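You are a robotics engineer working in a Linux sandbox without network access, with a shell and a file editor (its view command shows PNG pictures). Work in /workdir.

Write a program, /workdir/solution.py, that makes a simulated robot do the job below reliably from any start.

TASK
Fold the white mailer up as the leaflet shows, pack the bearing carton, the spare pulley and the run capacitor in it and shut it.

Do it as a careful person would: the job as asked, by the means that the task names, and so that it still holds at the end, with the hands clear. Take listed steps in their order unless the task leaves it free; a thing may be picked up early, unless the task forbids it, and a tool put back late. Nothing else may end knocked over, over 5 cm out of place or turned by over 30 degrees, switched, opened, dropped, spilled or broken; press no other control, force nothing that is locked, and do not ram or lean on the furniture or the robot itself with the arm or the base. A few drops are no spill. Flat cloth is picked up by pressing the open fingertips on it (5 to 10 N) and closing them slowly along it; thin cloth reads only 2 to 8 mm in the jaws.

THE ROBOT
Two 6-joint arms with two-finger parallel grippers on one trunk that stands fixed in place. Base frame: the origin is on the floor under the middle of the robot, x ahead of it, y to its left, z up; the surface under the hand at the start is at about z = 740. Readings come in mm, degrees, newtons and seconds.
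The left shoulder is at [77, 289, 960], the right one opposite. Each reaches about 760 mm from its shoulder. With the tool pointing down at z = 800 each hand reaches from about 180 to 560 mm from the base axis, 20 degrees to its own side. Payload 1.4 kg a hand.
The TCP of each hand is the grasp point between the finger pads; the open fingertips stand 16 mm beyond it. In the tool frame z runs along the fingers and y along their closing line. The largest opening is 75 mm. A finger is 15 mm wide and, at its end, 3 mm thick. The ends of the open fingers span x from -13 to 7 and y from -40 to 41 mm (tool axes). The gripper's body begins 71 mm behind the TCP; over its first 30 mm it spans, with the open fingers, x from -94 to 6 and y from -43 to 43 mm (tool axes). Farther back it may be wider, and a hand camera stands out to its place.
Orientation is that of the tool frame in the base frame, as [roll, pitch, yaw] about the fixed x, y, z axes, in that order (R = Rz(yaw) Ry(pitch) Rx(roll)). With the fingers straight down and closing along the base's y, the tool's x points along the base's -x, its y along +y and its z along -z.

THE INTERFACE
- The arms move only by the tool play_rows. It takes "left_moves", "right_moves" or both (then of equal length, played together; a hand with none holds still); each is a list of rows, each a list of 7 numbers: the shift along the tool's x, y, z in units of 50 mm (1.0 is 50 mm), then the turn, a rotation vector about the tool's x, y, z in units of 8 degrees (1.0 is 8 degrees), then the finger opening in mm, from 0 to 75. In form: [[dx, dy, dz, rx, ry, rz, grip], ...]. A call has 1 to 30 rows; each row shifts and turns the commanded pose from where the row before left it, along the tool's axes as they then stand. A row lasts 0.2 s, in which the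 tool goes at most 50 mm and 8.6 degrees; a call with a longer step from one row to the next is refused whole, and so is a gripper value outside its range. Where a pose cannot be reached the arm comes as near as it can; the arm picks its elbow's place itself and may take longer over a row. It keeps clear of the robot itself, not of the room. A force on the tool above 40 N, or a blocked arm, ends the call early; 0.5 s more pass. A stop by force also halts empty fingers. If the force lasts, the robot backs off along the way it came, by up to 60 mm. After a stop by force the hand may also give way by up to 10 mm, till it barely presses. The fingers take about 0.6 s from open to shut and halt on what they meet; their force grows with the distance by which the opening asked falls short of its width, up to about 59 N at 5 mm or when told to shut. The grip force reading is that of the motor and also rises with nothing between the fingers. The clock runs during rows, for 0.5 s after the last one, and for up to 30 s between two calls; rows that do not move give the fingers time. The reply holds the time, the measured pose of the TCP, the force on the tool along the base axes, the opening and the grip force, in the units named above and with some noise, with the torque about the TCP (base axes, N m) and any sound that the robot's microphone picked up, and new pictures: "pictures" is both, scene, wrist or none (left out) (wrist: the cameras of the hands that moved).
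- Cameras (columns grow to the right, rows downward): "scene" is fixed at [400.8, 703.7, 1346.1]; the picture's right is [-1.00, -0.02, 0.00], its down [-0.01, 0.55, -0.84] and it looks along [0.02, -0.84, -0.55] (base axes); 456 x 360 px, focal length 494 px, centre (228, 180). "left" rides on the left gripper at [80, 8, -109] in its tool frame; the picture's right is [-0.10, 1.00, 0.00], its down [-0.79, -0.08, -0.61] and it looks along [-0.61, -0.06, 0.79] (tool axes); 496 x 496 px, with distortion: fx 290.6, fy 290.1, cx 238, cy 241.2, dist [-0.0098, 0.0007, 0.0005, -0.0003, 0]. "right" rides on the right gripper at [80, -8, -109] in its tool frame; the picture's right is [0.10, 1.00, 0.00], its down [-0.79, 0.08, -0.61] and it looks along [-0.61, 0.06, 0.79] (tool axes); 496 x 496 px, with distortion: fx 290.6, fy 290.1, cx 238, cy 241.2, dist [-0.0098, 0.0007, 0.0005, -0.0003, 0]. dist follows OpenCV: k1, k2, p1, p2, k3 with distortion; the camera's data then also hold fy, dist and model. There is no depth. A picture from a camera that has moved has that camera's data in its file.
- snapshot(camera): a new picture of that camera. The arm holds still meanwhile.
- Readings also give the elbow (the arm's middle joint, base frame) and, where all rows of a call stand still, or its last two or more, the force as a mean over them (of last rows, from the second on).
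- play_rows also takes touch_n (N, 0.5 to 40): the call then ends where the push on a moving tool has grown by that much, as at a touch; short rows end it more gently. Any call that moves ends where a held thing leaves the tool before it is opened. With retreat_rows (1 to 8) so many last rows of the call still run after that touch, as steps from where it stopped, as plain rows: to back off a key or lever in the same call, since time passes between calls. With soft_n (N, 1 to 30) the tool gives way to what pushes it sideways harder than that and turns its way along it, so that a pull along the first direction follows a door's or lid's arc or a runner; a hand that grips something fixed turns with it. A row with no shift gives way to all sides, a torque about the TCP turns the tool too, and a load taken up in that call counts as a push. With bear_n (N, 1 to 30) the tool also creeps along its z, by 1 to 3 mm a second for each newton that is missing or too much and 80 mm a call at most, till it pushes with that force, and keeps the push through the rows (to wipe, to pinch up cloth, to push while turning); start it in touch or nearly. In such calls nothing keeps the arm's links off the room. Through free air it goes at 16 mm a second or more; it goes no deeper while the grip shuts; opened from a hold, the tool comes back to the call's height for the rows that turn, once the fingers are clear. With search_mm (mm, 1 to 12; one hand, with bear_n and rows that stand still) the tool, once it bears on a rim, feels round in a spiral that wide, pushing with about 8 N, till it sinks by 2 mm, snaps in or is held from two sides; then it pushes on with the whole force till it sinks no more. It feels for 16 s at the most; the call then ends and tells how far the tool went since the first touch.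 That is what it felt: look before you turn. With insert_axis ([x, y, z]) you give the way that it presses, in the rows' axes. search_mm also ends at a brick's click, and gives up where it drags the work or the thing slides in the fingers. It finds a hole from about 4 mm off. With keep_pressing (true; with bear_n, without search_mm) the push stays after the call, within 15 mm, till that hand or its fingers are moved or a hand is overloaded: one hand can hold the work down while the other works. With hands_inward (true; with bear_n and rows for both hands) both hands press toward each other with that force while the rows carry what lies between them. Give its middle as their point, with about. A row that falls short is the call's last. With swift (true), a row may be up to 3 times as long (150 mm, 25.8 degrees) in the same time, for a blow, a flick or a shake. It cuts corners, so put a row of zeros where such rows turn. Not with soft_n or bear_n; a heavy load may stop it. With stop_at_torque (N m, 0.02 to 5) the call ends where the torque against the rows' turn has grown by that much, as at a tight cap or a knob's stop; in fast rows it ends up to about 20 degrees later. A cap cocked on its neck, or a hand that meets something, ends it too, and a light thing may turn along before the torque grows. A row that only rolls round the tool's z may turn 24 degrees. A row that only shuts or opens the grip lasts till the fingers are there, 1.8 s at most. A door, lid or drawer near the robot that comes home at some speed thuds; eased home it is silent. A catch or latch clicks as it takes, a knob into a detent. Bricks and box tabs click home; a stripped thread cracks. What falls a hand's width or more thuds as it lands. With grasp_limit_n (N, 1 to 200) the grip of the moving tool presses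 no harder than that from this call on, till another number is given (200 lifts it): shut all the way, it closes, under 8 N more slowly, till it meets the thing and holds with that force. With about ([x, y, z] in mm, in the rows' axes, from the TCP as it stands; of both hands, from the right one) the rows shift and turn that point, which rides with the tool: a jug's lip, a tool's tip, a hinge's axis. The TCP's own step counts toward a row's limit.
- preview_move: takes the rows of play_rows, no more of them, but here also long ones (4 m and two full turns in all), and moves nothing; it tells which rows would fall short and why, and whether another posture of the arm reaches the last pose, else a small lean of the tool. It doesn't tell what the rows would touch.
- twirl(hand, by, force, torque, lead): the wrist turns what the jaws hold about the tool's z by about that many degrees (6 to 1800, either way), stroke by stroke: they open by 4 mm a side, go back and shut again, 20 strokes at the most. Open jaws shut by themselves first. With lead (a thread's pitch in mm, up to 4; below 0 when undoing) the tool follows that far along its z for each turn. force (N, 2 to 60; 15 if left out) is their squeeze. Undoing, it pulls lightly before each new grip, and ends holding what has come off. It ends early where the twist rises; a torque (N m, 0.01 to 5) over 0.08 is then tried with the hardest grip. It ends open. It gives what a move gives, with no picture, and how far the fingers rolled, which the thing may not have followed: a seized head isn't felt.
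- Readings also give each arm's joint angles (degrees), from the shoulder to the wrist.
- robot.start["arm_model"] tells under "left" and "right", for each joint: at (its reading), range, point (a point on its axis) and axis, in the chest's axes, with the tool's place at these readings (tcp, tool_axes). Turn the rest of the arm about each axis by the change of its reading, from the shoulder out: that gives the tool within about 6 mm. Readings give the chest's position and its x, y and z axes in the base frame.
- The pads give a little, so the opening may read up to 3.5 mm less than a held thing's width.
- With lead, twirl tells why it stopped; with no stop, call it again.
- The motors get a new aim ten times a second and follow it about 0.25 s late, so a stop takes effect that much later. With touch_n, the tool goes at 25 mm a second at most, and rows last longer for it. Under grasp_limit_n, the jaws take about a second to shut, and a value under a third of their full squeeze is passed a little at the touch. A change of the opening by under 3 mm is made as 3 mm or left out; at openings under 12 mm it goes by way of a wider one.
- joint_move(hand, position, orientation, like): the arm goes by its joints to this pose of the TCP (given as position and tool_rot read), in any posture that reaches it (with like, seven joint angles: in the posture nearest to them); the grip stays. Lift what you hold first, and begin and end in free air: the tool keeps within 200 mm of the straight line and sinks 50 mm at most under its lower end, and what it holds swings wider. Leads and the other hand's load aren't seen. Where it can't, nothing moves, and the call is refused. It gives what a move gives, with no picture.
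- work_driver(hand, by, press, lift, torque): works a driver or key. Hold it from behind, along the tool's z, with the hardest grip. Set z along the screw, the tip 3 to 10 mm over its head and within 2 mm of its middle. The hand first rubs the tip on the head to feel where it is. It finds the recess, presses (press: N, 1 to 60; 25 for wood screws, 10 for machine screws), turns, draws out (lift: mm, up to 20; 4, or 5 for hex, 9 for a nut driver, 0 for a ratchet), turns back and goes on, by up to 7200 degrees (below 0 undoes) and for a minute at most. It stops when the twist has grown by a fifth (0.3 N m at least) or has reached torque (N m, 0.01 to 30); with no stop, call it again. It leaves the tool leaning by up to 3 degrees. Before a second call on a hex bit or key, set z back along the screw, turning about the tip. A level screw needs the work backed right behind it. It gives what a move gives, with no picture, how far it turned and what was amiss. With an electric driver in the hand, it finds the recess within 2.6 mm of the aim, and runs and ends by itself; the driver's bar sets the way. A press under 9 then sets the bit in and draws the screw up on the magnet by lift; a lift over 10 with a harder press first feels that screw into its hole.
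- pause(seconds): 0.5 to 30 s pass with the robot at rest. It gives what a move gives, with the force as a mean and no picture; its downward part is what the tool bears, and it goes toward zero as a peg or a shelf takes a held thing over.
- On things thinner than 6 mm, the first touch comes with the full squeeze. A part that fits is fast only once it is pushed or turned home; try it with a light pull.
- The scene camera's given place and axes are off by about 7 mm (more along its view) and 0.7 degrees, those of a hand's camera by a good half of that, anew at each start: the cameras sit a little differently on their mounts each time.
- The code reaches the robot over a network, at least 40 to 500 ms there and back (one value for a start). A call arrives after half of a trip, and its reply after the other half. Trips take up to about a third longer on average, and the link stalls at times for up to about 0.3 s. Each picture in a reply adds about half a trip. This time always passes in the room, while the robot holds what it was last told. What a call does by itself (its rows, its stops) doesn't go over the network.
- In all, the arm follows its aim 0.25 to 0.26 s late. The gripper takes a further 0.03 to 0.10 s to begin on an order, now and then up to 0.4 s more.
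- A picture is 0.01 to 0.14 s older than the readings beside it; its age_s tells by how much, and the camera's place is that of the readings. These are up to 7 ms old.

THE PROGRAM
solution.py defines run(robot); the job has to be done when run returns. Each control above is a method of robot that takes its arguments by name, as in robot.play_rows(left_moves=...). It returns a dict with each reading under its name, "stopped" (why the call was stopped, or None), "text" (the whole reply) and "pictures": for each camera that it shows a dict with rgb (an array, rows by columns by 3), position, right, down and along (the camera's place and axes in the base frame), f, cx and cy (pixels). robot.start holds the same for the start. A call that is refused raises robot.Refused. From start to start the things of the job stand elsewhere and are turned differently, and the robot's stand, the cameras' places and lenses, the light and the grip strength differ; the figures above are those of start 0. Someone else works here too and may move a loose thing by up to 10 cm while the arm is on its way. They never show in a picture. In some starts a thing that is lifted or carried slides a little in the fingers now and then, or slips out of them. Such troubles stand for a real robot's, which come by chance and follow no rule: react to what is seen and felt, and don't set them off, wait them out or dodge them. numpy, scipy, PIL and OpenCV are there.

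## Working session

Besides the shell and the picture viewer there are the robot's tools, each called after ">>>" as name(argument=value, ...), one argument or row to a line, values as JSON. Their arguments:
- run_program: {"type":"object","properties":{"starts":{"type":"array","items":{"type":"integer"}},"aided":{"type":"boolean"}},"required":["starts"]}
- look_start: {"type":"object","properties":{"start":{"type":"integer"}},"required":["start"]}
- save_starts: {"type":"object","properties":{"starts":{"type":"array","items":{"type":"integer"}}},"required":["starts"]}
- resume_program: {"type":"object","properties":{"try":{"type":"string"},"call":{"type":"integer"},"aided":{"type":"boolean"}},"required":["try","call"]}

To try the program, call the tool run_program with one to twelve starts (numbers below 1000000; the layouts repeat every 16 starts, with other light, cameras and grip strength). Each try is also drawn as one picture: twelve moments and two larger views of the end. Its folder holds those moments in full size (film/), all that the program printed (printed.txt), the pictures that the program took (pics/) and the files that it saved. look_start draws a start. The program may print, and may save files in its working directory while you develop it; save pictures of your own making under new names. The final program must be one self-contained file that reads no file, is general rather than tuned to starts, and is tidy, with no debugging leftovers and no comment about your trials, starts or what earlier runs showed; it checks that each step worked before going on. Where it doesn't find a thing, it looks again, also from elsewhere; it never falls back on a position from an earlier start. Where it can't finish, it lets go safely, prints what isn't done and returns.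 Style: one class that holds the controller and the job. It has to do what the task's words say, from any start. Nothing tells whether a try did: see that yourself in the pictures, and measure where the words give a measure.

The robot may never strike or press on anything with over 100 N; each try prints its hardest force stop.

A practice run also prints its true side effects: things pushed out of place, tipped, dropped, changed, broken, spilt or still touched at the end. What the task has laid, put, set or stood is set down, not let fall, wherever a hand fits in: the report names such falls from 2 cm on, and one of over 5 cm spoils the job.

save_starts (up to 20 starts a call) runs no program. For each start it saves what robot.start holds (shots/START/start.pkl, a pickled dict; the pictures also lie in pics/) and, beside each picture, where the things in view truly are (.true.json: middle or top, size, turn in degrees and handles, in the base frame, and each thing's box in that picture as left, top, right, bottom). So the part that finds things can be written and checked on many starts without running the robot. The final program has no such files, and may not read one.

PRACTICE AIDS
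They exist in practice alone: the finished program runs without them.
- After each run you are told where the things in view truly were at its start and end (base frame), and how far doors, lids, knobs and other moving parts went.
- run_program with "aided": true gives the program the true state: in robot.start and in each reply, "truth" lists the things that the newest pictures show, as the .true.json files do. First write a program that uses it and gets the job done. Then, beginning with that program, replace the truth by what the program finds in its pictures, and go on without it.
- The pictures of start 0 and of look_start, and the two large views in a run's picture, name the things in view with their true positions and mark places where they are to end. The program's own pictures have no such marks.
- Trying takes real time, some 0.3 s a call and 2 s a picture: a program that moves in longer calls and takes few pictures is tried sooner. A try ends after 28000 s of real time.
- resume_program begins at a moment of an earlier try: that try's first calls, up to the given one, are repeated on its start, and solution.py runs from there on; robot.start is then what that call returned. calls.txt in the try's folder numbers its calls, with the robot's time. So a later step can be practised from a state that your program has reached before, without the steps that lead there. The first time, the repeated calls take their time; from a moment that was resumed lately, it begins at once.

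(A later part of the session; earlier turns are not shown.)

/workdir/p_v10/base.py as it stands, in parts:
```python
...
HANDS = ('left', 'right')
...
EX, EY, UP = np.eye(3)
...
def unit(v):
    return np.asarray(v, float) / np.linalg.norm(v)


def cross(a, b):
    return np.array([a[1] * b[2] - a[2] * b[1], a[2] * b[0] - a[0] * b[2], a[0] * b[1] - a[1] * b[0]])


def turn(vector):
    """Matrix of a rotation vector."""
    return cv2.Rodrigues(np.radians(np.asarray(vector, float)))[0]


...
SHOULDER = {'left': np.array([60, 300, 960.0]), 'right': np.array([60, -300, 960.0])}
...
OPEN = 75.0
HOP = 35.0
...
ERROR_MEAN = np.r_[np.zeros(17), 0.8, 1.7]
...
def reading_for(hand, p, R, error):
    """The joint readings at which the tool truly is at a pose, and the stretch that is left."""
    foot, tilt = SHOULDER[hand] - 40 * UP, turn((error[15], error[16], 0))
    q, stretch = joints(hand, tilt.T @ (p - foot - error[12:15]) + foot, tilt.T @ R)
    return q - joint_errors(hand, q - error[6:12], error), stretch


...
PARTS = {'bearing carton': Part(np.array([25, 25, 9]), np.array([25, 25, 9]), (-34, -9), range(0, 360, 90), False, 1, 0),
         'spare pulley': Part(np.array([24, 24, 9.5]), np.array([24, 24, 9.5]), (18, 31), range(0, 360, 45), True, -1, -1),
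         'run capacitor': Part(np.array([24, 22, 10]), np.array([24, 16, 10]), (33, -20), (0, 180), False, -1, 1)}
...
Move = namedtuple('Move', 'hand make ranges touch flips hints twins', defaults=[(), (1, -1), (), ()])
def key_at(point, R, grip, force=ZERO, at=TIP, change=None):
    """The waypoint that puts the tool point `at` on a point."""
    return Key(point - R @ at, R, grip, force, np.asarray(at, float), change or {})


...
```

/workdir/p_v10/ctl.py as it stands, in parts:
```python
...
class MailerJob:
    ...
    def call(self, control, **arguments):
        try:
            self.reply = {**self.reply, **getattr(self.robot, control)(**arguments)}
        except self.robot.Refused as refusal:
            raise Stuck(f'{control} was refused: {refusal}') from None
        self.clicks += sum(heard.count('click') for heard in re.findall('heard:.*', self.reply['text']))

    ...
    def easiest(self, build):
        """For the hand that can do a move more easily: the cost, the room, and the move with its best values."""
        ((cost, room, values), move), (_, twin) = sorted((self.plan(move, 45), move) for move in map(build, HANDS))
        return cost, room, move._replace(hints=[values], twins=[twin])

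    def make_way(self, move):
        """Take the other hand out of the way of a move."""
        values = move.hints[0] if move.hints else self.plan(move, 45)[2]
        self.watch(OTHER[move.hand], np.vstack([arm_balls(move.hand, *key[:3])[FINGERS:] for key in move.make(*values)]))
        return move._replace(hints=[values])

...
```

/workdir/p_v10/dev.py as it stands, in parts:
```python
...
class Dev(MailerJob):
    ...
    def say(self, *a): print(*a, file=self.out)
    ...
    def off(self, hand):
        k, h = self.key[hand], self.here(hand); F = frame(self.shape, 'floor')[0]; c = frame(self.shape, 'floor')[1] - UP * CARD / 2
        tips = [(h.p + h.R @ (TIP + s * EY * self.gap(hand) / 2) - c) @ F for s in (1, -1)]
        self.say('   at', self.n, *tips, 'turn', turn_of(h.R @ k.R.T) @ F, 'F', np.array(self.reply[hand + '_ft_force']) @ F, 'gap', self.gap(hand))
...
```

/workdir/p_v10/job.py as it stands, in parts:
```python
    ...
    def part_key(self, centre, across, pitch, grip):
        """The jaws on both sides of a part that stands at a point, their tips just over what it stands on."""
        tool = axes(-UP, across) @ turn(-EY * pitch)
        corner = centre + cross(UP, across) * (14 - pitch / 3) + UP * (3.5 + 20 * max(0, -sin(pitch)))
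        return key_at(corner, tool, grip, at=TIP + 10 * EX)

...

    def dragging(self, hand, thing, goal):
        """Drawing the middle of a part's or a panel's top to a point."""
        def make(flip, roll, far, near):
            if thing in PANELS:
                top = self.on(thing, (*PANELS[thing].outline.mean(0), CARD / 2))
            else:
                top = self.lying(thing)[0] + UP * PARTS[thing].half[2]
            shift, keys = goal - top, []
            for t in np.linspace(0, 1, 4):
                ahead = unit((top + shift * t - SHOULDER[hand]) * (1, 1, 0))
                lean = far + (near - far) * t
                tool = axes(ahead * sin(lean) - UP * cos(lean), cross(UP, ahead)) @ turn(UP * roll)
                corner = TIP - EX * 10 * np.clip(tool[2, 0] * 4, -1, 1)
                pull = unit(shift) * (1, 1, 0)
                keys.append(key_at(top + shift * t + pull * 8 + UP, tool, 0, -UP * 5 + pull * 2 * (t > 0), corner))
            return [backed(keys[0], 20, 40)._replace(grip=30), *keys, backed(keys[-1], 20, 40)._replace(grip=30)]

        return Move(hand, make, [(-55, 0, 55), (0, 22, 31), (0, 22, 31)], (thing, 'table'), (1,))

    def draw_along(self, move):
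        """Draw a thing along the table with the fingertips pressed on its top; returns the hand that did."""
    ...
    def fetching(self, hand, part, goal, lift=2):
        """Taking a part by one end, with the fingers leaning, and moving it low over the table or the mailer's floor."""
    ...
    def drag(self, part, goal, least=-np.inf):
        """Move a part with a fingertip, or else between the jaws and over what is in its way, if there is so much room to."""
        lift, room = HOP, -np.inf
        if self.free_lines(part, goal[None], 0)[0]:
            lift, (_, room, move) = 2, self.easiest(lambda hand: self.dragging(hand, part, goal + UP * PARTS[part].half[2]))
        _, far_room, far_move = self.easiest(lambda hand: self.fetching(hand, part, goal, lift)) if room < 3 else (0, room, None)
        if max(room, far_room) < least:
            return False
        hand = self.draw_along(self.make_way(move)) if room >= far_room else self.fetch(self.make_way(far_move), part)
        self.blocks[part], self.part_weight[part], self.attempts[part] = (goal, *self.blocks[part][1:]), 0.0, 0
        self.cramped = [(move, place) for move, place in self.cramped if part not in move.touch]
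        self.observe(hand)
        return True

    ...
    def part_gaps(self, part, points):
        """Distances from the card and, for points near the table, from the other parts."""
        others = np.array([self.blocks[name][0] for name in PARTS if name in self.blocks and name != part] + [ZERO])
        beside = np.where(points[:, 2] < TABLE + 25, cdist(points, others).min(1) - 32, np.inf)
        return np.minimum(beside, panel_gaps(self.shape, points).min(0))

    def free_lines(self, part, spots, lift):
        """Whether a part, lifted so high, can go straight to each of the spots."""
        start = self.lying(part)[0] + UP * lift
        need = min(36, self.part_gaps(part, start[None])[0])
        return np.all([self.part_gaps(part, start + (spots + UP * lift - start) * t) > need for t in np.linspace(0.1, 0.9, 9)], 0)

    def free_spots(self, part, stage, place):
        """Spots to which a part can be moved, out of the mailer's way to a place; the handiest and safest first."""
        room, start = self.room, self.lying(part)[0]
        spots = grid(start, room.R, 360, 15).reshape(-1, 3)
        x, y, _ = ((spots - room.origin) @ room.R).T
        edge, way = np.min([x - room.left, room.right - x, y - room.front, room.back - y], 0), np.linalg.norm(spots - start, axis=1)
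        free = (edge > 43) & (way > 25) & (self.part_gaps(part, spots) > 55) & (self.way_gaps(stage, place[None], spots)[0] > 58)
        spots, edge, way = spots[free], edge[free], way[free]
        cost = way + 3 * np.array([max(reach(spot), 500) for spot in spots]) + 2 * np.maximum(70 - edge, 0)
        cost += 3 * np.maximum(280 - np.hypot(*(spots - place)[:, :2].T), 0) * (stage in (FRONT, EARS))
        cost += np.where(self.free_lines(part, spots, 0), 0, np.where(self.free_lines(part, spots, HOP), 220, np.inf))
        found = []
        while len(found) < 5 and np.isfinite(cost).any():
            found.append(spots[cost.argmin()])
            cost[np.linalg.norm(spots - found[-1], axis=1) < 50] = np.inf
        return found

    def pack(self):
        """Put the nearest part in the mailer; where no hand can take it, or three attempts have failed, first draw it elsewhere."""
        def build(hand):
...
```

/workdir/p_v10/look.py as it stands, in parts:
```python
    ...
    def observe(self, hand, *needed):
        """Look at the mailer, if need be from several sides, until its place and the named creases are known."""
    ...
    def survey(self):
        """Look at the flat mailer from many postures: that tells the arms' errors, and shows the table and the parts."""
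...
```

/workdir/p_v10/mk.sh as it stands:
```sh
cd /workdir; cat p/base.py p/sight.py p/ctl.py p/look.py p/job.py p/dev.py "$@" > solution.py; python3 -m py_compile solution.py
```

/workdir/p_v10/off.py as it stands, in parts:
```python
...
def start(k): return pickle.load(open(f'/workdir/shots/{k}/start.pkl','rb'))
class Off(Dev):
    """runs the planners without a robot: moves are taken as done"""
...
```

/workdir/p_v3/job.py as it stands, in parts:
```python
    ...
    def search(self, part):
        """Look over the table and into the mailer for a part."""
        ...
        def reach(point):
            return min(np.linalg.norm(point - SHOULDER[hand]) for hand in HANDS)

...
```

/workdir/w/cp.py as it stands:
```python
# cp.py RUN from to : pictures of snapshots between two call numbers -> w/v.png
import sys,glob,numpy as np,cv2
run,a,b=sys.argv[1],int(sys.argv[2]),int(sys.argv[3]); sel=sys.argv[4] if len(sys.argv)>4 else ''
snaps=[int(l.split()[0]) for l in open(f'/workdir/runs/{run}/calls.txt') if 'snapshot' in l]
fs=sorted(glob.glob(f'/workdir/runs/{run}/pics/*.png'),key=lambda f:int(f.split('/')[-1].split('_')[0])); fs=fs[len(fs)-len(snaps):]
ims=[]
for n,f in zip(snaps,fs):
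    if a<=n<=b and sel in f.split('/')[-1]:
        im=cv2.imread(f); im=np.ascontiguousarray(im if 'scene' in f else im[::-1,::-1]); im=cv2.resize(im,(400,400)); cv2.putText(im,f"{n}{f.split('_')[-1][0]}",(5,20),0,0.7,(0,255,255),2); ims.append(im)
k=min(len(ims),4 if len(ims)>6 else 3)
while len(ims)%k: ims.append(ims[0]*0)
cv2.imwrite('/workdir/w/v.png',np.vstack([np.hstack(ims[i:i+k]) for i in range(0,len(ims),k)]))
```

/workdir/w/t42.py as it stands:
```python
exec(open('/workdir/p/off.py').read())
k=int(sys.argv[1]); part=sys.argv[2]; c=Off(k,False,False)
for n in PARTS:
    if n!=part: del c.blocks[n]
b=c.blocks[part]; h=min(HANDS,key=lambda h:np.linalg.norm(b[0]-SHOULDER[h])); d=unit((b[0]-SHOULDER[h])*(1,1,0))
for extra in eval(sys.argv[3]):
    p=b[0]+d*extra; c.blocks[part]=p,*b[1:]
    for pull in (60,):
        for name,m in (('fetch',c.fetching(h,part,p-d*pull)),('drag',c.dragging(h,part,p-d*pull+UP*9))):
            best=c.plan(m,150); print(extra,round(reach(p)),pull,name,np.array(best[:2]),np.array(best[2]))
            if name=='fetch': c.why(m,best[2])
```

```bash
cd /workdir; cat > w/t43.py <<'E'
exec(open('/workdir/p/off.py').read())
out=[]
for d in sorted(glob.glob('/workdir/runs/0[5-7]*_start*')):
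    fs=sorted(glob.glob(d+'/st*.pkl'),key=lambda f:int(f.split('/st')[-1][:-4]))
    if not fs or int(fs[0].split('/st')[-1][:-4])>70: continue
    try: c=Off(fs[0],True,False)
    except Exception as e: continue
    if c.ref is None or len(c.error['right'])!=19: continue
    p=turn(UP*c.ref[2])@np.array([735,-198,740.])+(*c.ref[:2],0); a=unit((p-SHOULDER['right'])*(1,1,0))
    key=c.part_key(p,cross(UP,a),52,OPEN); q,s=reading_for('right',key.p,key.R,c.error['right'])
    out.append(s); print(d.split('/')[-1],round(s),c.ref.round(),end='; ')
print(np.mean(out),np.std(out)); print(reading_for('right',*c.part_key(np.array([735,-198,740.]),cross(UP,a),52,OPEN)[:2],ERROR_MEAN))
E
python3 w/t43.py | cut -c1-2500
```

```text
051_start10 12 [-1. -4.  0.]; 052_start13 3 [ 1.  2. -0.]; 052_start2 10 [2. 2. 0.]; 052_start3 20 [-0. -3. -0.]; 052_start6 22 [-3.  2. -0.]; 052_start7 13 [-2.  4.  0.]; 052_start9 0 [ 3. -6.  0.]; 053_start13 2 [ 1.  2. -0.]; 053_start2 10 [2. 2. 0.]; 053_start6 22 [-3.  1. -0.]; 053_start9 0 [ 3. -6.  0.]; 054_start0 -8 [11.  5. -0.]; 054_start12 11 [11.  3.  0.]; 054_start13 3 [ 1.  2. -0.]; 054_start15 30 [-6. -2. -0.]; 054_start2 10 [2. 2. 0.]; 054_start4 16 [ 1. -1. -0.]; 054_start7 13 [-2.  4.  0.]; 054_start8 24 [ 4.  8. -1.]; 057_start0 -7 [11.  6. -0.]; 057_start12 11 [12.  3.  0.]; 057_start13 2 [ 1.  2. -0.]; 057_start17 39 [-3. -3.  0.]; 057_start25 1 [ 7. -1.  0.]; 057_start30 8 [-1.  2.  0.]; 057_start7 14 [-2.  4.  0.]; 057_start8 23 [ 4.  8. -1.]; 058_start10 12 [-1. -4.  0.]; 058_start11 27 [-0. -2. -0.]; 058_start17 39 [-3. -3.  0.]; 058_start25 1 [ 7. -0.  0.]; 058_start3 20 [-0. -3. -0.]; 058_start30 8 [-2.  2.  0.]; 058_start5 21 [-6. -3.  0.]; 058_start6 22 [-3.  2. -0.]; 058_start8 24 [ 3.  8. -1.]; 059_start11 27 [-0. -2. -0.];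 059_start17 39 [-3. -3.  0.]; 059_start18 10 [ 1. -9.  0.]; 059_start20 16 [-4.  1.  1.]; 059_start22 22 [ 1.  0. -0.]; 059_start28 12 [9. 2. 0.]; 059_start31 31 [-2. -3. -0.]; 059_start41 1 [ 4. -2. -0.]; 059_start46 9 [ 1. -0.  0.]; 060_start18 10 [ 1. -9. -0.]; 060_start22 22 [ 1.  0. -0.]; 060_start28 11 [9. 2. 0.]; 060_start37 21 [-7. -4. -0.]; 060_start39 14 [-8.  3. -0.]; 060_start45 3 [1. 6. 0.]; 060_start47 31 [-9.  4. -0.]; 060_start52 16 [ 3.  3. -1.]; 060_start56 24 [3. 3. 0.]; 060_start57 2 [5. 1. 0.]; 060_start60 11 [10. -1.  0.]; 060_start62 10 [2. 1. 0.]; 072_start64 -7 [11.  3.  0.]; 072_start65 39 [-4.  1.  0.]; 072_start66 11 [1. 3. 0.]; 072_start67 20 [-1.  0. -0.]; 072_start68 16 [-2.  1.  0.]; 072_start69 21 [-11.  -5.  -0.]; 072_start72 24 [1. 6. 0.]; 072_start74 12 [-1. -3. -0.]; 072_start75 27 [-5. -5. -0.]; 072_start76 11 [ 9. -1.  0.]; 072_start78 9 [ 2. -3.  0.]; 072_start79 30 [-9.  2. -0.]; 15.004581607216558 11.102069370124278
(array([  8.6,  76.3, -43.9,   4.6,   0.1,  -0.1]), np.float64(16.225476622448298))
```

```bash
cd /workdir; python3 - <<'E'
def sub(f,a,b):
    s=open(f).read(); assert s.count(a)==1,(f,a,s.count(a)); open(f,'w').write(s.replace(a,b))
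sub('p/job.py','''    def dragging(self, hand, thing, goal):
        """Drawing the middle of a part's or a panel's top to a point."""
''','''    def dragging(self, hand, thing, goal, stretched=False):
        """Drawing the middle of a part's or a panel's top to a point; stretched out on its side, the hand reaches farthest."""
''')
sub('p/job.py',"cross(UP, ahead)) @ turn(UP * roll)\n","cross(UP, ahead)) @ turn(UP * flip * roll)\n")
sub('p/job.py',"keys.append(key_at(top + shift * t + pull * 8 + UP, tool,","keys.append(key_at(top + shift * t + pull * lead + UP * lift, tool,")
sub('p/job.py',"""        return Move(hand, make, [(-55, 0, 55), (0, 22, 31), (0, 22, 31)], (thing, 'table'), (1,))
""","""        lead, lift = (0, 3) if stretched else (8, 1)
        if stretched:
            return Move(hand, make, [(88, 90, 92), (25, 40, 60), (10, 35, 60)], (thing, 'table'))
        return Move(hand, make, [(-55, 0, 55), (0, 22, 31), (0, 22, 31)], (thing, 'table'), (1,))
""")
s=open('p/job.py').read()
a=s.index('        lift, room = HOP, -np.inf\n'); b=s.index('        self.blocks[part], self.part_weight[part], self.attempts')
s=s[:a]+'''        free, top = self.free_lines(part, goal[None], 0)[0], goal + UP * PARTS[part].half[2]
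        ways = [(lambda hand: self.dragging(hand, part, top), self.draw_along),
                (lambda hand: self.fetching(hand, part, goal, 2 if free else HOP), partial(self.fetch, part=part)),
                (lambda hand: self.dragging(hand, part, top, True), self.draw_along)]
        found = []
        for build, do in ways if free else ways[1:2]:
            found.append((*self.easiest(build)[1:], do))
            if found[-1][0] >= 3:
                break
        room, move, do = max(found, key=lambda way: way[0])
        if room < least:
            return False
        hand = do(self.make_way(move))
'''+s[b:]
open('p/job.py','w').write(s)
sub('p/job.py','''        found = []
        while len(found) < 5 and np.isfinite(cost).any():
            found.append(spots[cost.argmin()])
            cost[np.linalg.norm(spots - found[-1], axis=1) < 50] = np.inf
        return found
''','''        found = []
        for farthest in (np.inf, np.inf, np.inf, np.inf, 200, 100):
            cost[way > farthest] = np.inf
            if np.isfinite(cost).any():
                found.append(spots[cost.argmin()])
                cost[np.linalg.norm(spots - found[-1], axis=1) < 50] = np.inf
        return found
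''')
E
sed -i "s/for name,m in (.*/for name,m in (('fetch',c.fetching(h,part,p-d*pull)),('flat',c.dragging(h,part,p-d*pull+UP*9,True))):/; s/if name=='fetch': c.why/c.why/; s/for pull in (60,)/for pull in (60,180)/" w/t42.py; python3 w/t42.py 9 "spare pulley" "(0,30,50,65)" | grep -v "^  *\[" | cut -c1-150; cat p/xf.py p/mk.sh
```

```text
0 714 60 fetch [12.5  5.4] [45.  49.7 -0.   1.9]
0 714 60 flat [0.5 6.3] [ 1. 90. 40. 35.]
0 714 180 fetch [29.5  5.2] [45.  49.3 -0.5  2.7]
0 714 180 flat [0.5 6.3] [ 1. 90. 40. 35.]
30 743 60 fetch [954.9  -4.1] [45.  52.   1.4  5.6]
30 743 60 flat [2.6 6.8] [ 1.  90.1 50.2 34.6]
30 743 180 fetch [1002.6   -4.1] [45.  52.   1.1  5.6]
30 743 180 flat [2.6 6.9] [ 1.  90.  50.2 35.3]
50 762 60 fetch [5539.8  -13.4] [45.  52.   1.6  7. ]
50 762 60 flat [9.1 6.5] [-1.  90.  58.9 37.6]
50 762 180 fetch [5587.5  -13.4] [45.  52.   1.6  7. ]
50 762 180 flat [9.  6.5] [ 1.  90.  59.  34.6]
65 777 60 fetch [12625.3   -20.9] [45.  52.   1.6  7. ]
65 777 60 flat [86.   0.3] [-1.  91.7 60.  48.2]
65 777 180 fetch [12673.1   -20.9] [45.  52.   1.5  7. ]
65 777 180 flat [83.7  0.3] [-1.  91.6 60.  35.8]
def exp(c):
    here = np.r_[c.robot.start['left_position'], c.robot.start['right_position']]
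    k = min(range(16), key=lambda k: np.abs(here - np.r_[[pickle.load(open(f'/workdir/shots/{k}/start.pkl', 'rb'))[h + '_position'] for h in HANDS]].ravel()).sum())
    c.say('LAYOUT', k)
    if k == 2: c.ABORT = {0: 1}
    if k == 9: PARTS['run capacitor'] = PARTS['run capacitor']._replace(slot=(33, -37))
    try: c.survey(); c.work(); c.say('DONE')
    except Stuck as e: c.say('STUCK', e)
    c.hands_off()
    for h in HANDS: c.watch(h)
cd /workdir; cat p/base.py p/sight.py p/ctl.py p/look.py p/job.py p/dev.py "$@" > solution.py; python3 -m py_compile solution.py
```

```bash
cd /workdir; python3 - <<'E'
def sub(f,a,b):
    s=open(f).read(); assert s.count(a)==1,(f,a,s.count(a)); open(f,'w').write(s.replace(a,b))
sub('p/job.py',"turn(UP * flip * roll)","turn(UP * (flip + roll))")
sub('p/job.py',"[(88, 90, 92), (25, 40, 60), (10, 35, 60)], (thing, 'table'))","[(-10, 0, 10), (25, 40, 60), (10, 35, 60)], (thing, 'table'), (90, -90))")
sub('p/job.py',"(thing, 'table'), (1,))","(thing, 'table'), (0,))")
E
cat > p/x5.py <<'E'
def exp(c):
    here = np.r_[c.robot.start['left_position'], c.robot.start['right_position']]
    c.survey()
    def true(p):
        c.T = {}
        for cam in ('left', 'right', 'scene'): c.call('snapshot', camera=cam)
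        return (turn(UP * c.ref[2]) @ c.T[p]['centre'] + (*c.ref[:2], 0)).round() if p in c.T else None
    for part in sorted(PARTS, key=lambda p: -reach(c.blocks[p][0])):
        for lean in (59, 45):
            try:
                p = c.blocks[part][0]; h = min(HANDS, key=lambda h: np.linalg.norm(p - SHOULDER[h])); d = unit((p - SHOULDER[h]) * (1, 1, 0))
                goal = next((g for a in (0, 30, -30, 60, -60, 90, -90) for g in [p - turn(UP * a) @ d * 60] if c.free_lines(part, g[None], 0)[0] and c.part_gaps(part, g[None])[0] > 30), None)
                if goal is None: c.say('no goal', part); continue
                m = c.dragging(h, part, goal + UP * PARTS[part].half[2], True)._replace(ranges=[(-10, 0, 10), (lean - 1, lean, lean + 1), (20, lean - 8, 60)])
                c.say('TEST', part, lean, reach(p).round(), 'est', p.round(), 'true', true(part), 'goal', goal.round())
                c.draw_along(c.make_way(m)); c.blocks[part] = goal, *c.blocks[part][1:]; c.part_weight[part] = 0; c.observe(h)
                c.say('  ->', true(part))
            except (Stuck, KeyError) as e: c.say('STUCK', e); c.search()
E
sh p/mk.sh p/x5.py
```

```text
(no output)
```

>>> run_program(
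  starts=[7,25,3],
  aided=true,
)

```text
start 7: the program ran to its end; ended at 214 s after 130 calls; force stops 0; side effects: none; picture: runs/074_start7/film.png
truly, at the start (base frame, mm): white mailer middle [375.0, -196.0, 741.0], turned -138.0 degrees; bearing carton middle [743.0, -108.0, 749.0], turned -103.0 degrees; white mailer inside top [378.0, -199.0, 743.0], turned -138.0 degrees; spare pulley middle [684.0, 42.0, 749.0], turned -55.0 degrees; run capacitor middle [539.0, 53.0, 750.0], turned 41.0 degrees; white mailer front wall middle [315.0, -129.0, 741.0], turned to 0.0 degrees (shut 90.0, open 0.0); white mailer right outer wall middle [282.0, -279.0, 741.0], turned to -0.0 degrees (shut 90.0, open 0.0); white mailer right front ear middle [229.0, -207.0, 741.0], turned to -0.0 degrees (shut 90.0, open 0.0); white mailer back wall middle [436.0, -263.0, 741.0], turned to -0.0 degrees (shut 90.0, open 0.0); white mailer right wall top middle [256.0, -302.0, 741.0], turned to 0.0 degrees (shut 90.0, open 0.0); white mailer right back ear middle [348.0, -340.0, 741.0], turned to 0.0 degrees (shut 90.0, open 0.0); white mailer right inner wall middle [231.0, -325.0, 741.0], turned to 0.0 degrees (shut 90.0, open 0.0); white mailer left outer wall middle [468.0, -112.0, 741.0], turned to -0.0 degrees (shut 90.0, open 0.0); white mailer left front ear middle [402.0, -52.0, 741.0], turned to -0.0 degrees (shut 90.0, open 0.0); white mailer left back ear middle [521.0, -185.0, 741.0], turned to 0.0 degrees (shut 90.0, open 0.0); white mailer lid middle [495.0, -330.0, 741.0], turned to -0.0 degrees (shut 90.0, open 0.0)
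truly, at the end (base frame, mm): white mailer middle [375.0, -196.0, 741.0], turned -138.0 degrees; bearing carton middle [641.0, -132.0, 749.0], turned -101.0 degrees; white mailer inside top [378.0, -199.0, 743.0], turned -138.0 degrees; spare pulley middle [613.0, 81.0, 749.0], turned -41.0 degrees; run capacitor middle [447.0, 109.0, 750.0], turned 42.0 degrees; white mailer left front ear middle [402.0, -52.0, 741.0], turned to -0.0 degrees (shut 90.0, open 0.0); white mailer left inner wall middle [520.0, -66.0, 741.0], turned to 0.0 degrees (shut 90.0, open 0.0); white mailer left wall top middle [494.0, -89.0, 741.0], turned to 0.0 degrees (shut 90.0, open 0.0); white mailer left outer wall middle [468.0, -112.0, 741.0], turned to -0.0 degrees (shut 90.0, open 0.0); white mailer front wall middle [315.0, -129.0, 741.0], turned to 0.0 degrees (shut 90.0, open 0.0); white mailer right inner wall middle [231.0, -325.0, 741.0], turned to 0.0 degrees (shut 90.0, open 0.0); white mailer right wall top middle [256.0, -302.0, 741.0], turned to 0.0 degrees (shut 90.0, open 0.0); white mailer right outer wall middle [282.0, -279.0, 741.0], turned to -0.0 degrees (shut 90.0, open 0.0); white mailer right back ear middle [348.0, -340.0, 741.0], turned to 0.0 degrees (shut 90.0, open 0.0); white mailer right front ear middle [229.0, -207.0, 741.0], turned to -0.0 degrees (shut 90.0, open 0.0); white mailer left back ear middle [521.0, -185.0, 741.0], turned to 0.0 degrees (shut 90.0, open 0.0)
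truly, parts that move: white mailer front wall turns from 90 (shut) to 0 (open) degrees: 0 at the start, 0 to 0 on the way, 0 at the end; white mailer right outer wall turns from 90 (shut) to 0 (open) degrees: -0 at the start, -0 to -0 on the way, -0 at the end; white mailer right front ear turns from 90 (shut) to 0 (open) degrees: -0 at the start, -0 to -0 on the way, -0 at the end; white mailer back wall turns from 90 (shut) to 0 (open) degrees: -0 at the start, -0 to -0 on the way, -0 at the end; white mailer right wall top turns from 90 (shut) to 0 (open) degrees: 0 at the start, 0 to 0 on the way, 0 at the end; white mailer right back ear turns from 90 (shut) to 0 (open) degrees: 0 at the start, 0 to 0 on the way, 0 at the end; white mailer right inner wall turns from 90 (shut) to 0 (open) degrees: 0 at the start, 0 to 0 on the way, 0 at the end; white mailer left outer wall turns from 90 (shut) to 0 (open) degrees: -0 at the start, -0 to -0 on the way, -0 at the end

start 25: the program ran to its end; ended at 297 s after 142 calls; force stops 0; side effects: none; picture: runs/074_start25/film.png
truly, at the start (base frame, mm): white mailer middle [326.0, -196.0, 741.0], turned -162.0 degrees; bearing carton middle [663.0, -6.0, 749.0], turned -21.0 degrees; white mailer inside top [327.0, -199.0, 743.0], turned -162.0 degrees; spare pulley middle [735.0, -198.0, 749.0], turned 52.0 degrees; run capacitor middle [614.0, 66.0, 750.0], turned -118.0 degrees; white mailer back wall middle [353.0, -282.0, 741.0], turned to -0.0 degrees (shut 90.0, open 0.0); white mailer right back ear middle [242.0, -316.0, 741.0], turned to 0.0 degrees (shut 90.0, open 0.0); white mailer right outer wall middle [207.0, -234.0, 741.0], turned to -0.0 degrees (shut 90.0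, open 0.0); white mailer right wall top middle [173.0, -245.0, 741.0], turned to 0.0 degrees (shut 90.0, open 0.0); white mailer lid middle [381.0, -366.0, 741.0], turned to -0.0 degrees (shut 90.0, open 0.0); white mailer front wall middle [298.0, -110.0, 741.0], turned to 0.0 degrees (shut 90.0, open 0.0); white mailer right lid wing middle [281.0, -399.0, 741.0], turned to 0.0 degrees (shut 90.0, open 0.0); white mailer right front ear middle [188.0, -146.0, 741.0], turned to -0.0 degrees (shut 90.0, open 0.0); white mailer right inner wall middle [141.0, -255.0, 741.0], turned to 0.0 degrees (shut 90.0, open 0.0); white mailer left back ear middle [463.0, -245.0, 741.0], turned to 0.0 degrees (shut 90.0, open 0.0); white mailer left outer wall middle [444.0, -157.0, 741.0], turned to -0.0 degrees (shut 90.0, open 0.0)
truly, at the end (base frame, mm): white mailer middle [326.0, -196.0, 741.0], turned -162.0 degrees; bearing carton middle [569.0, -51.0, 749.0], turned -20.0 degrees; white mailer inside top [327.0, -199.0, 743.0], turned -162.0 degrees; spare pulley middle [638.0, -219.0, 749.0], turned 47.0 degrees; run capacitor middle [520.0, 117.0, 750.0], turned -116.0 degrees; white mailer front wall middle [298.0, -110.0, 741.0], turned to 0.0 degrees (shut 90.0, open 0.0); white mailer right front ear middle [188.0, -146.0, 741.0], turned to -0.0 degrees (shut 90.0, open 0.0); white mailer right outer wall middle [207.0, -234.0, 741.0], turned to -0.0 degrees (shut 90.0, open 0.0); white mailer left front ear middle [409.0, -75.0, 741.0], turned to -0.0 degrees (shut 90.0, open 0.0); white mailer left outer wall middle [444.0, -157.0, 741.0], turned to -0.0 degrees (shut 90.0, open 0.0); white mailer back wall middle [353.0, -282.0, 741.0], turned to -0.0 degrees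 (shut 90.0, open 0.0); white mailer right wall top middle [173.0, -245.0, 741.0], turned to 0.0 degrees (shut 90.0, open 0.0); white mailer right back ear middle [242.0, -316.0, 741.0], turned to 0.0 degrees (shut 90.0, open 0.0); white mailer left wall top middle [478.0, -147.0, 741.0], turned to 0.0 degrees (shut 90.0, open 0.0); white mailer right inner wall middle [141.0, -255.0, 741.0], turned to 0.0 degrees (shut 90.0, open 0.0); white mailer left back ear middle [463.0, -245.0, 741.0], turned to 0.0 degrees (shut 90.0, open 0.0)
truly, parts that move: white mailer back wall turns from 90 (shut) to 0 (open) degrees: -0 at the start, -0 to -0 on the way, -0 at the end; white mailer right back ear turns from 90 (shut) to 0 (open) degrees: 0 at the start, 0 to 0 on the way, 0 at the end; white mailer right outer wall turns from 90 (shut) to 0 (open) degrees: -0 at the start, -0 to -0 on the way, -0 at the end; white mailer right wall top turns from 90 (shut) to 0 (open) degrees: 0 at the start, 0 to 0 on the way, 0 at the end; white mailer lid turns from 90 (shut) to 0 (open) degrees: -0 at the start, -0 to -0 on the way, -0 at the end; white mailer front wall turns from 90 (shut) to 0 (open) degrees: 0 at the start, 0 to 0 on the way, 0 at the end; white mailer right lid wing turns from 90 (shut) to 0 (open) degrees: 0 at the start, 0 to 0 on the way, 0 at the end; white mailer right front ear turns from 90 (shut) to 0 (open) degrees: -0 at the start, -0 to -0 on the way, -0 at the end

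start 3: the program ran to its end; ended at 218 s after 126 calls; force stops 0; side effects: sk bearing was dropped, not set down; bearing carton was let fall 74 cm into its place; picture: runs/074_start3/film.png
truly, at the start (base frame, mm): white mailer middle [400.0, -198.0, 741.0], turned -119.0 degrees; bearing carton middle [587.0, 159.0, 749.0], turned -116.0 degrees; white mailer inside top [403.0, -200.0, 743.0], turned -119.0 degrees; spare pulley middle [696.0, -112.0, 749.0], turned -81.0 degrees; run capacitor middle [488.0, 90.0, 750.0], turned 167.0 degrees; white mailer front wall middle [321.0, -154.0, 741.0], turned to 0.0 degrees (shut 90.0, open 0.0); white mailer right front ear middle [265.0, -256.0, 741.0], turned to -0.0 degrees (shut 90.0, open 0.0); white mailer right outer wall middle [339.0, -307.0, 741.0], turned to -0.0 degrees (shut 90.0, open 0.0); white mailer right wall top middle [322.0, -338.0, 741.0], turned to 0.0 degrees (shut 90.0, open 0.0); white mailer back wall middle [479.0, -242.0, 741.0], turned to -0.0 degrees (shut 90.0, open 0.0); white mailer right back ear middle [421.0, -343.0, 741.0], turned to 0.0 degrees (shut 90.0, open 0.0); white mailer left front ear middle [378.0, -53.0, 741.0], turned to -0.0 degrees (shut 90.0, open 0.0); white mailer right inner wall middle [305.0, -368.0, 741.0], turned to 0.0 degrees (shut 90.0, open 0.0); white mailer left outer wall middle [460.0, -89.0, 741.0], turned to -0.0 degrees (shut 90.0, open 0.0); white mailer left wall top middle [477.0, -58.0, 741.0], turned to 0.0 degrees (shut 90.0, open 0.0); white mailer left back ear middle [534.0, -140.0, 741.0], turned to 0.0 degrees (shut 90.0, open 0.0)
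truly, at the end (base frame, mm): white mailer middle [400.0, -198.0, 741.0], turned -119.0 degrees; white mailer inside top [403.0, -200.0, 743.0], turned -119.0 degrees; spare pulley middle [636.0, -134.0, 749.0], turned -82.0 degrees; white mailer right front ear middle [265.0, -256.0, 741.0], turned to -0.0 degrees (shut 90.0, open 0.0); white mailer right inner wall middle [305.0, -368.0, 741.0], turned to 0.0 degrees (shut 90.0, open 0.0); white mailer right wall top middle [322.0, -338.0, 741.0], turned to 0.0 degrees (shut 90.0, open 0.0); white mailer right outer wall middle [339.0, -307.0, 741.0], turned to -0.0 degrees (shut 90.0, open 0.0); white mailer left front ear middle [378.0, -53.0, 741.0], turned to -0.0 degrees (shut 90.0, open 0.0); white mailer front wall middle [321.0, -154.0, 741.0], turned to 0.0 degrees (shut 90.0, open 0.0); white mailer left inner wall middle [494.0, -28.0, 741.0], turned to 0.0 degrees (shut 90.0, open 0.0); white mailer left wall top middle [477.0, -58.0, 741.0], turned to 0.0 degrees (shut 90.0, open 0.0); white mailer left outer wall middle [460.0, -89.0, 741.0], turned to -0.0 degrees (shut 90.0, open 0.0); white mailer right back ear middle [421.0, -343.0, 741.0], turned to 0.0 degrees (shut 90.0, open 0.0); white mailer left back ear middle [534.0, -140.0, 741.0], turned to 0.0 degrees (shut 90.0, open 0.0); white mailer back wall middle [479.0, -242.0, 741.0], turned to -0.0 degrees (shut 90.0, open 0.0); white mailer right lid wing middle [506.0, -378.0, 741.0], turned to 0.0 degrees (shut 90.0, open 0.0)
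truly, parts that move: white mailer front wall turns from 90 (shut) to 0 (open) degrees: 0 at the start, 0 to 0 on the way, 0 at the end; white mailer right front ear turns from 90 (shut) to 0 (open) degrees: -0 at the start, -0 to -0 on the way, -0 at the end; white mailer right outer wall turns from 90 (shut) to 0 (open) degrees: -0 at the start, -0 to -0 on the way, -0 at the end; white mailer right wall top turns from 90 (shut) to 0 (open) degrees: 0 at the start, 0 to 0 on the way, 0 at the end; white mailer back wall turns from 90 (shut) to 0 (open) degrees: -0 at the start, -0 to -0 on the way, -0 at the end; white mailer right back ear turns from 90 (shut) to 0 (open) degrees: 0 at the start, 0 to 0 on the way, 0 at the end; white mailer left front ear turns from 90 (shut) to 0 (open) degrees: -0 at the start, -0 to -0 on the way, -0 at the end; white mailer right inner wall turns from 90 (shut) to 0 (open) degrees: 0 at the start, 0 to 0 on the way, 0 at the end
```

```bash
cd /workdir; for d in runs/074_start*; do echo $d; grep -v "^#" $d/out.txt | cut -c1-170; done
```

```text
runs/074_start25
  SEARCH 39 ['bea'] 2 run:10/82
SURVEY 39 [ 333.1 -195.4 -161.9] ref [ 6.7 -0.7  0.1] room -136 [-652.5  322.5 -142.5  347.5 -202.5] run:10/82 79s
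TEST bearing carton 59 716.0 est [676.  -2. 749.] true [670.  -6. 749.] goal [622. -28. 749.]
  plan r dragging q24 gap16 -90 [ 0. 59. 51.]
  -> [627. -28. 749.]
TEST bearing carton 45 669.0 est [631. -22. 749.] true [627. -28. 749.] goal [577. -49. 749.]
  plan r dragging q27 gap40 90 [ 0. 45. 37.]
  -> [576. -51. 749.]
TEST spare pulley 59 722.0 est [ 743. -199.  750.] true [ 742. -198.  749.] goal [ 684. -208.  750.]
  plan r dragging q22 gap35 -90 [ 0. 59. 51.]
  -> [ 692. -210.  749.]
TEST spare pulley 45 676.0 est [ 696. -208.  750.] true [ 692. -210.  749.] goal [ 636. -216.  750.]
  plan r dragging q25 gap47 -90 [ 0. 45. 37.]
  -> [ 645. -219.  749.]
TEST run capacitor 59 645.0 est [626.  73. 750.] true [621.  66. 750.] goal [571.  95. 750.]
  plan l dragging q30 gap36 90 [ 0. 59. 51.]
  -> [578.  91. 750.]
TEST run capacitor 45 592.0 est [575.  96. 750.] true [578.  91. 750.] goal [519. 119. 750.]
  plan l dragging q31 gap59 90 [ 0. 45. 37.]
  -> [527. 117. 750.]
END 142 245s, in calls 209s
runs/074_start3
  SEARCH 39 ['spa'] 2 
SURVEY 39 [ 399.4 -201.8 -119.4] ref [-0.1 -3.2 -0.2] room -135 [-657.5  327.5 -187.5  307.5 -242.5]  79s
TEST spare pulley 59 696.0 est [ 698. -117.  750.] true [ 696. -118.  749.] goal [ 640. -133.  750.]
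  plan r dragging q28 gap32 -90 [ 0. 59. 51.]
  -> [ 686. -121.  749.]
TEST spare pulley 45 684.0 est [ 686. -122.  750.] true [ 686. -121.  749.] goal [ 628. -139.  750.]
  plan r dragging q26 gap29 -90 [ 0. 45. 37.]
  -> [ 635. -139.  749.]
TEST bearing carton 59 588.0 est [589. 156. 749.] true [587. 154. 749.] goal [531. 171. 749.]
  plan l dragging q31 gap12 90 [ 0. 59. 51.]
  -> [540. 170. 749.]
TEST bearing carton 45 540.0 est [539. 170. 749.] true [540. 170. 749.] goal [481. 186. 749.]
  plan l dragging q32 gap25 90 [ 0. 45. 37.]
TXT 88 heard: thud, thud
  -> [454. 228.   9.]
TEST run capacitor 59 522.0 est [489.  89. 750.] true [488.  85. 750.] goal [435. 116. 750.]
  plan l dragging q19 gap36 -90 [ 0. 59. 51.]
TXT 104 heard: thud
  -> [333. 326.  10.]
STUCK 'run capacitor'
  SEARCH 126 ['bea', 'run'] 8 
END 126 210s, in calls 162s
runs/074_start7
SURVEY 36 [ 375.3 -189.7 -137.8] ref [-1.7  3.8  0.3] room -135 [-662.5  307.5 -172.5  332.5 -347.5]  70s
TEST bearing carton 59 738.0 est [ 738. -100.  749.] true [ 742. -100.  749.] goal [ 681. -117.  749.]
  plan r dragging q18 gap34 90 [ 0. 59. 51.]
  -> [ 695. -112.  749.]
TEST bearing carton 45 696.0 est [ 697. -113.  749.] true [ 695. -112.  749.] goal [ 639. -130.  749.]
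  plan r dragging q22 gap56 90 [ 0. 45. 37.]
  -> [ 640. -125.  749.]
TEST spare pulley 59 702.0 est [679.  47. 750.] true [682.  49. 749.] goal [624.  69. 750.]
  plan l dragging q29 gap13 90 [ 0. 59. 51.]
  -> [657.  63. 749.]
TEST spare pulley 45 676.0 est [657.  63. 750.] true [657.  63. 749.] goal [602.  85. 750.]
  plan l dragging q27 gap15 90 [ 0. 45. 37.]
  -> [611.  88. 749.]
TEST run capacitor 59 578.0 est [540.  55. 750.] true [535.  60. 750.] goal [487.  82. 750.]
  plan l dragging q23 gap36 90 [ 0. 59. 51.]
  -> [490.  87. 750.]
TEST run capacitor 45 525.0 est [492.  86. 750.] true [490.  87. 750.] goal [438. 113. 750.]
  plan l dragging q27 gap59 90 [ 0. 45. 37.]
  -> [445. 115. 750.]
END 130 197s, in calls 163s
```

```bash
cd /workdir; sed -i 's/(25, 40, 60), (10, 35, 60)/(25, 40, 58), (10, 35, 55)/' p/job.py; python3 w/cp.py 072_start78 67 80; cp w/v.png w/v2.png; sed -n 1,24p runs/072_start78/out.txt | cut -c1-140; grep -n "overbending" -A2 runs/072*/out.txt | grep -v "==" | cut -c10-130 | grep -v "^$" | head -70
```

```text
LAYOUT 14
# 37 l 2 [ 321 -166 -154]   spa? run:6/12 
  SEARCH 41 ['spa'] 2 run:9/-3
SURVEY 41 [ 321.3 -165.1 -153.9] ref [ 1.6 -3.4  0.3] room -134 [-582.5  392.5 -157.5  322.5 -257.5] run:9/-3 104s
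== 41 raise the front wall (104s)
  plan r pinching q9 gap31 (1, -1) [35.  0. 48.]
# 44 r 2 [ 321 -166 -154]   run:9/-3 
# 51 r 2 [ 320 -164 -154] front=5  run:9/-3 g[69]
== 51 raise the front wall (133s)
  plan r pinching q9 gap31 (1, -1) [35.  0. 48.]
# 59 r 2 [ 322 -166 -154] front=17  run:9/-3 g[69]
== 59 raise the front wall (157s)
  plan r pinching q9 gap33 (1, -1) [35.  0. 48.]
# 67 r 2 [ 323 -168 -154] front=29  run:9/-3 g[68]
== 67 raise the front wall (182s)
  plan r overbending q6 gap6 -1 [-56.   9.  20.  42.]
TROUBLE 73 raise the front wall the front wall was not caught 
# 77 r 2 [ 334 -198 -156] front=29 lfe=-5 !! front:10  g[0]
== 77 raise the front wall (205s)
  plan r overbending q7 gap3 -1 [-39.  11.  27.  35.]
# 80 r 2 [ 334 -197 -156] front=29   
  plan r overbending q7 gap5 -1 [-44.  10.  24.  42.]
# 90 r 2 [ 332 -186 -157] front=80 lfe=-8 rfe=-8   g[2]
== 90 raise the front wall (246s)
start64/out.txt:20:  plan r overbending q7 gap2 -1 [-60.  31.  22.  28.]
start64/out.txt-21-TXT 77 stopped in row 9 (right hand): the held thing left the tool; the commanded pose is now the meas
start64/out.txt-22-# 86 r 2 [ 394 -136 -130] front=78 lfe=-8 rfe=-8  run:19/67 g[3]
start64/out.txt:24:  plan r overbending q6 gap2 -1 [-12.  30.  23.   4.]
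start64/out.txt-25-# 96 r 2 [ 395 -135 -130] front=81 lfe=-11 rfe=-11  run:19/67 g[2]
start64/out.txt:27:  plan r overbending q7 gap1 -1 [-14.  30.  24.   5.]
start64/out.txt-28-# 106 r 2 [ 396 -135 -130] front=86 lfe=-13 rfe=-13  run:19/67 g[2]
start65/out.txt:53:  plan r overbending q10 gap3 -1 [-46.  22.  25.  12.]
start65/out.txt-54-# 164 r 2 [ 362 -187 -141] front=72  run:15/84 
start65/out.txt-55-# 173 r 2 [ 364 -186 -140] front=83 lfe=-10 rfe=-10  run:13/87 g[2]
start65/out.txt:57:  plan r overbending q10 gap2 -1 [-36.  23.  25.   4.]
start65/out.txt-58-# 183 r 2 [ 365 -187 -141] front=86 lfe=-12 rfe=-12  run:15/-87 g[2]
start66/out.txt:41:  plan r overbending q7 gap3 -1 [-47.  21.  26.  14.]
start66/out.txt-42-# 133 r 2 [ 361 -187 -140] front=61  run:13/78 
start66/out.txt-43-TXT 136 stopped in row 9 (right hand): the held thing left the tool; the commanded pose is now the mea
start66/out.txt:46:  plan r overbending q11 gap2 -1 [-45.  21.  26.   3.]
start66/out.txt-47-# 155 r 2 [ 365 -185 -142] front=81 lfe=-12 rfe=-12  run:13/78 g[2]
start66/out.txt:49:  plan r overbending q7 gap2 -1 [-8. 26. 25. 16.]
start66/out.txt-50-# 165 r 2 [ 367 -186 -143] front=87 lfe=-13 rfe=-13  run:16/-30 g[2]
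start67/out.txt:39:  plan r overbending q9 gap3 -1 [-49.  24.  22.  12.]
start67/out.txt-40-# 124 r 2 [ 366 -165 -136] front=64  bea:8/-1 
start67/out.txt-41-# 133 r 2 [ 368 -163 -136] front=81 lfe=-10 rfe=-10   g[2]
start67/out.txt:43:  plan r overbending q14 gap2 -1 [-44.  22.  26.   4.]
start67/out.txt-44-# 143 r 2 [ 368 -162 -137] front=85 lfe=-12 rfe=-12   g[2]
start68/out.txt:22:  plan l overbending q7 gap3 1 [ 50. -20.  26.  32.]
start68/out.txt-23-TXT 82 stopped in row 9 (left hand): the held thing left the tool; the commanded pose is now the measu
start68/out.txt-24-# 91 l 2 [315  65 -60] front=80 lfe=-9 rfe=-9   g[2]
start68/out.txt:26:  plan l overbending q7 gap3 1 [ 48. -20.  24.  12.]
start68/out.txt-27-# 101 l 2 [317  65 -60] front=84 lfe=-10 rfe=-10 !! lfe:5  g[2]
start69/out.txt:32:  plan r overbending q7 gap2 -1 [-59.  29.  23.  38.]
start69/out.txt-33-# 112 r 2 [ 334 -159 -129] front=79 lfe=-8 rfe=-8   g[3]
start69/out.txt:35:  plan r overbending q9 gap2 -1 [-49.  29.  24.  15.]
start69/out.txt-36-# 122 r 2 [ 334 -157 -130] front=84 lfe=-11 rfe=-11   g[2]
start72/out.txt:15:  plan l overbending q6 gap2 1 [-15. -30.  22.  33.]
start72/out.txt-16-# 72 l 2 [440 -91 -59] front=78  spa? run:5/88 g[4]
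start72/out.txt:18:  plan l overbending q7 gap2 1 [-43. -32.  21.  11.]
start72/out.txt-19-# 82 l 2 [445 -89 -58] front=84 lfe=-9 rfe=-9   g[2]
start74/out.txt:43:  plan r overbending q7 gap1 -1 [-58.  32.  21.  16.]
start74/out.txt-44-# 144 r 2 [ 366 -116 -120] front=59  run:3/-11 
start74/out.txt-45-# 153 r 2 [ 373 -113 -120] front=80 lfe=-9 rfe=-9  run:4/-11 g[2]
start74/out.txt:50:  plan r overbending q7 gap2 -1 [-42.  28.  23.   5.]
start74/out.txt-51-# 172 r 2 [ 365 -103 -121] front=85 lfe=-12 rfe=-12  run:2/-11 g[2]
start75/out.txt:55:  plan r overbending q8 gap2 -1 [-49.  26.  25.  18.]
start75/out.txt-56-# 173 r 2 [ 355 -181 -135] front=62  run:3/11 
start75/out.txt-57-# 182 r 2 [ 356 -179 -135] front=79 lfe=-9 rfe=-9  run:4/14 g[2]
start75/out.txt:59:  plan r overbending q11 gap2 -1 [-46.  27.  24.   5.]
start75/out.txt-60-TXT 185 stopped in row 9 (right hand): the held thing left the tool; the commanded pose is now the mea
start75/out.txt-61-# 194 r 2 [ 357 -179 -135] front=83 lfe=-11 rfe=-11   g[2]
start75/out.txt:63:  plan r overbending q20 gap2 -1 [-48.  26.  24.   8.]
start75/out.txt-64-# 204 r 2 [ 359 -180 -135] front=86 lfe=-12 rfe=-12  run:2/14 g[2]
start76/out.txt:28:  plan l overbending q5 gap2 1 [ 51. -21.  27.  42.]
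start76/out.txt-29-TXT 95 stopped in row 9 (left hand): the held thing left the tool; the commanded pose is now the measu
start76/out.txt-30-# 104 l 2 [352  22 -57] front=80 lfe=-10 rfe=-10  run:16/-84 g[4]
start76/out.txt:32:  plan l overbending q8 gap3 1 [ -8. -20.  26.   9.]
start76/out.txt-33-# 114 l 2 [355  24 -57] front=85 lfe=-12 rfe=-12  run:16/-84 g[2]
start78/out.txt:16:  plan r overbending q6 gap6 -1 [-56.   9.  20.  42.]
start78/out.txt-17-TROUBLE 73 raise the front wall the front wall was not caught 
start78/out.txt-18-# 77 r 2 [ 334 -198 -156] front=29 lfe=-5 !! front:10  g[0]
start78/out.txt:20:  plan r overbending q7 gap3 -1 [-39.  11.  27.  35.]
start78/out.txt-21-# 80 r 2 [ 334 -197 -156] front=29   
start78/out.txt:22:  plan r overbending q7 gap5 -1 [-44.  10.  24.  42.]
start78/out.txt-23-# 90 r 2 [ 332 -186 -157] front=80 lfe=-8 rfe=-8   g[2]
start78/out.txt:25:  plan r overbending q8 gap4 -1 [-20.   9.  27.   5.]
start78/out.txt-26-# 102 r 3 [ 331 -187 -157] front=84 lfe=-12 rfe=-12   g[2]
start79/out.txt:26:  plan l overbending q9 gap2 1 [ 59. -31.  22.  35.]
start79/out.txt-27-TXT 92 stopped in row 9 (left hand): the held thing left the tool; the commanded pose is now the measu
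start79/out.txt-28-# 101 l 2 [311  62 -72] front=80 lfe=-8 rfe=-8   g[3]
start79/out.txt:30:  plan l overbending q9 gap2 1 [ 56. -30.  23.  12.]
start79/out.txt-31-# 111 l 2 [311  62 -71] front=85 lfe=-11 rfe=-11 !! lfe:6  g[2]
```

View /workdir/w/v2.png

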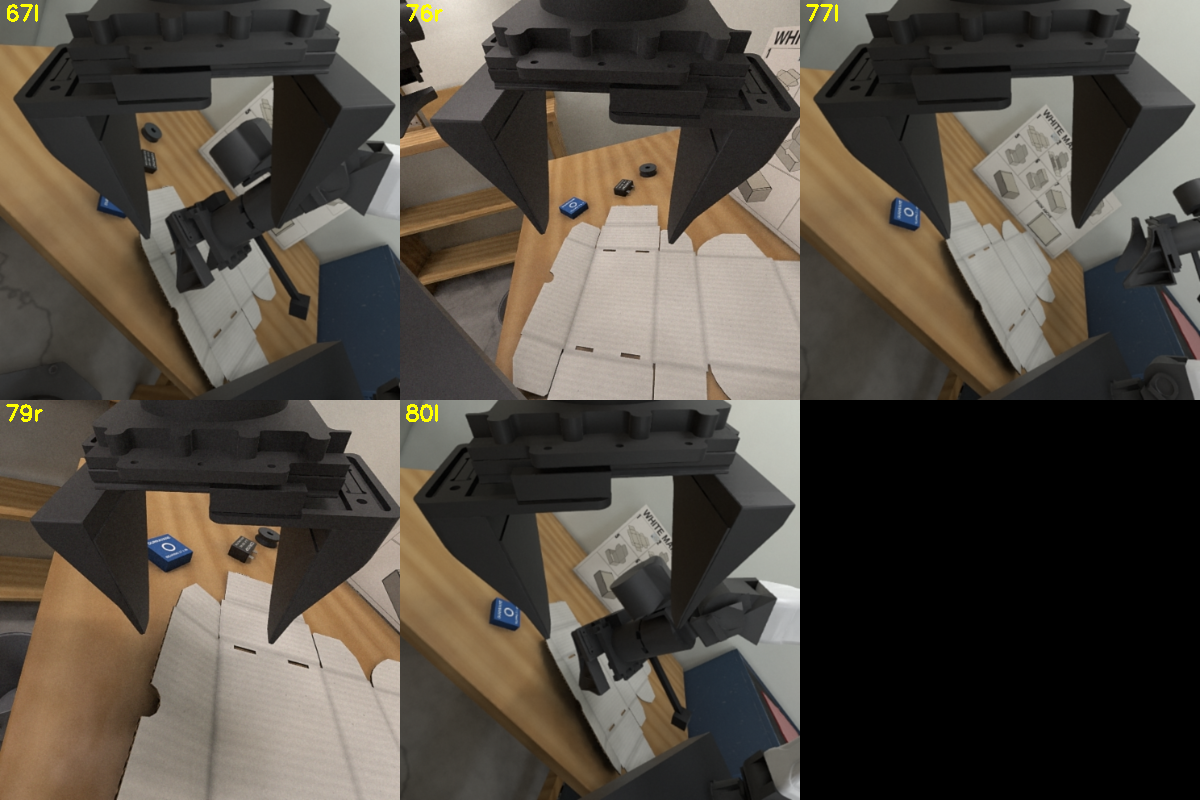

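```bash
cd /workdir; python3 - <<'E'
L=[l.split() for l in open('runs/073_start82/calls.txt')]
s=''.join('s' if 'snapshot' in l else '.' if 'play_rows' in l else 'J' for l in L)
for i in range(400,len(s),50): print(i,s[i:i+50])
E
python3 w/cp.py 073_start82 440 560 right; cp w/v.png w/v2.png; python3 -c "
import cv2; im=cv2.imread('w/v2.png'); print(im.shape); cv2.imwrite('w/v2.png',cv2.resize(im,None,fx=0.7,fy=0.7))"
```

```text
400 ss.....ss..ss..s.....ss.s.s..ss.s......ss...ss.ss.
450 ss......ss..ss.....ss.ss........ss..ss..s.........
500 ss..ss..s.......J....ss.ss.s.........ss.s.ss..ss..
550 ..ss......ss.s.s.s..ss....ss.......ss..ss......ss.
600 s.s.s..ss..s.s..s..........ss.s.s.s.ss............
650 .ss.
(2400, 1600, 3)
```

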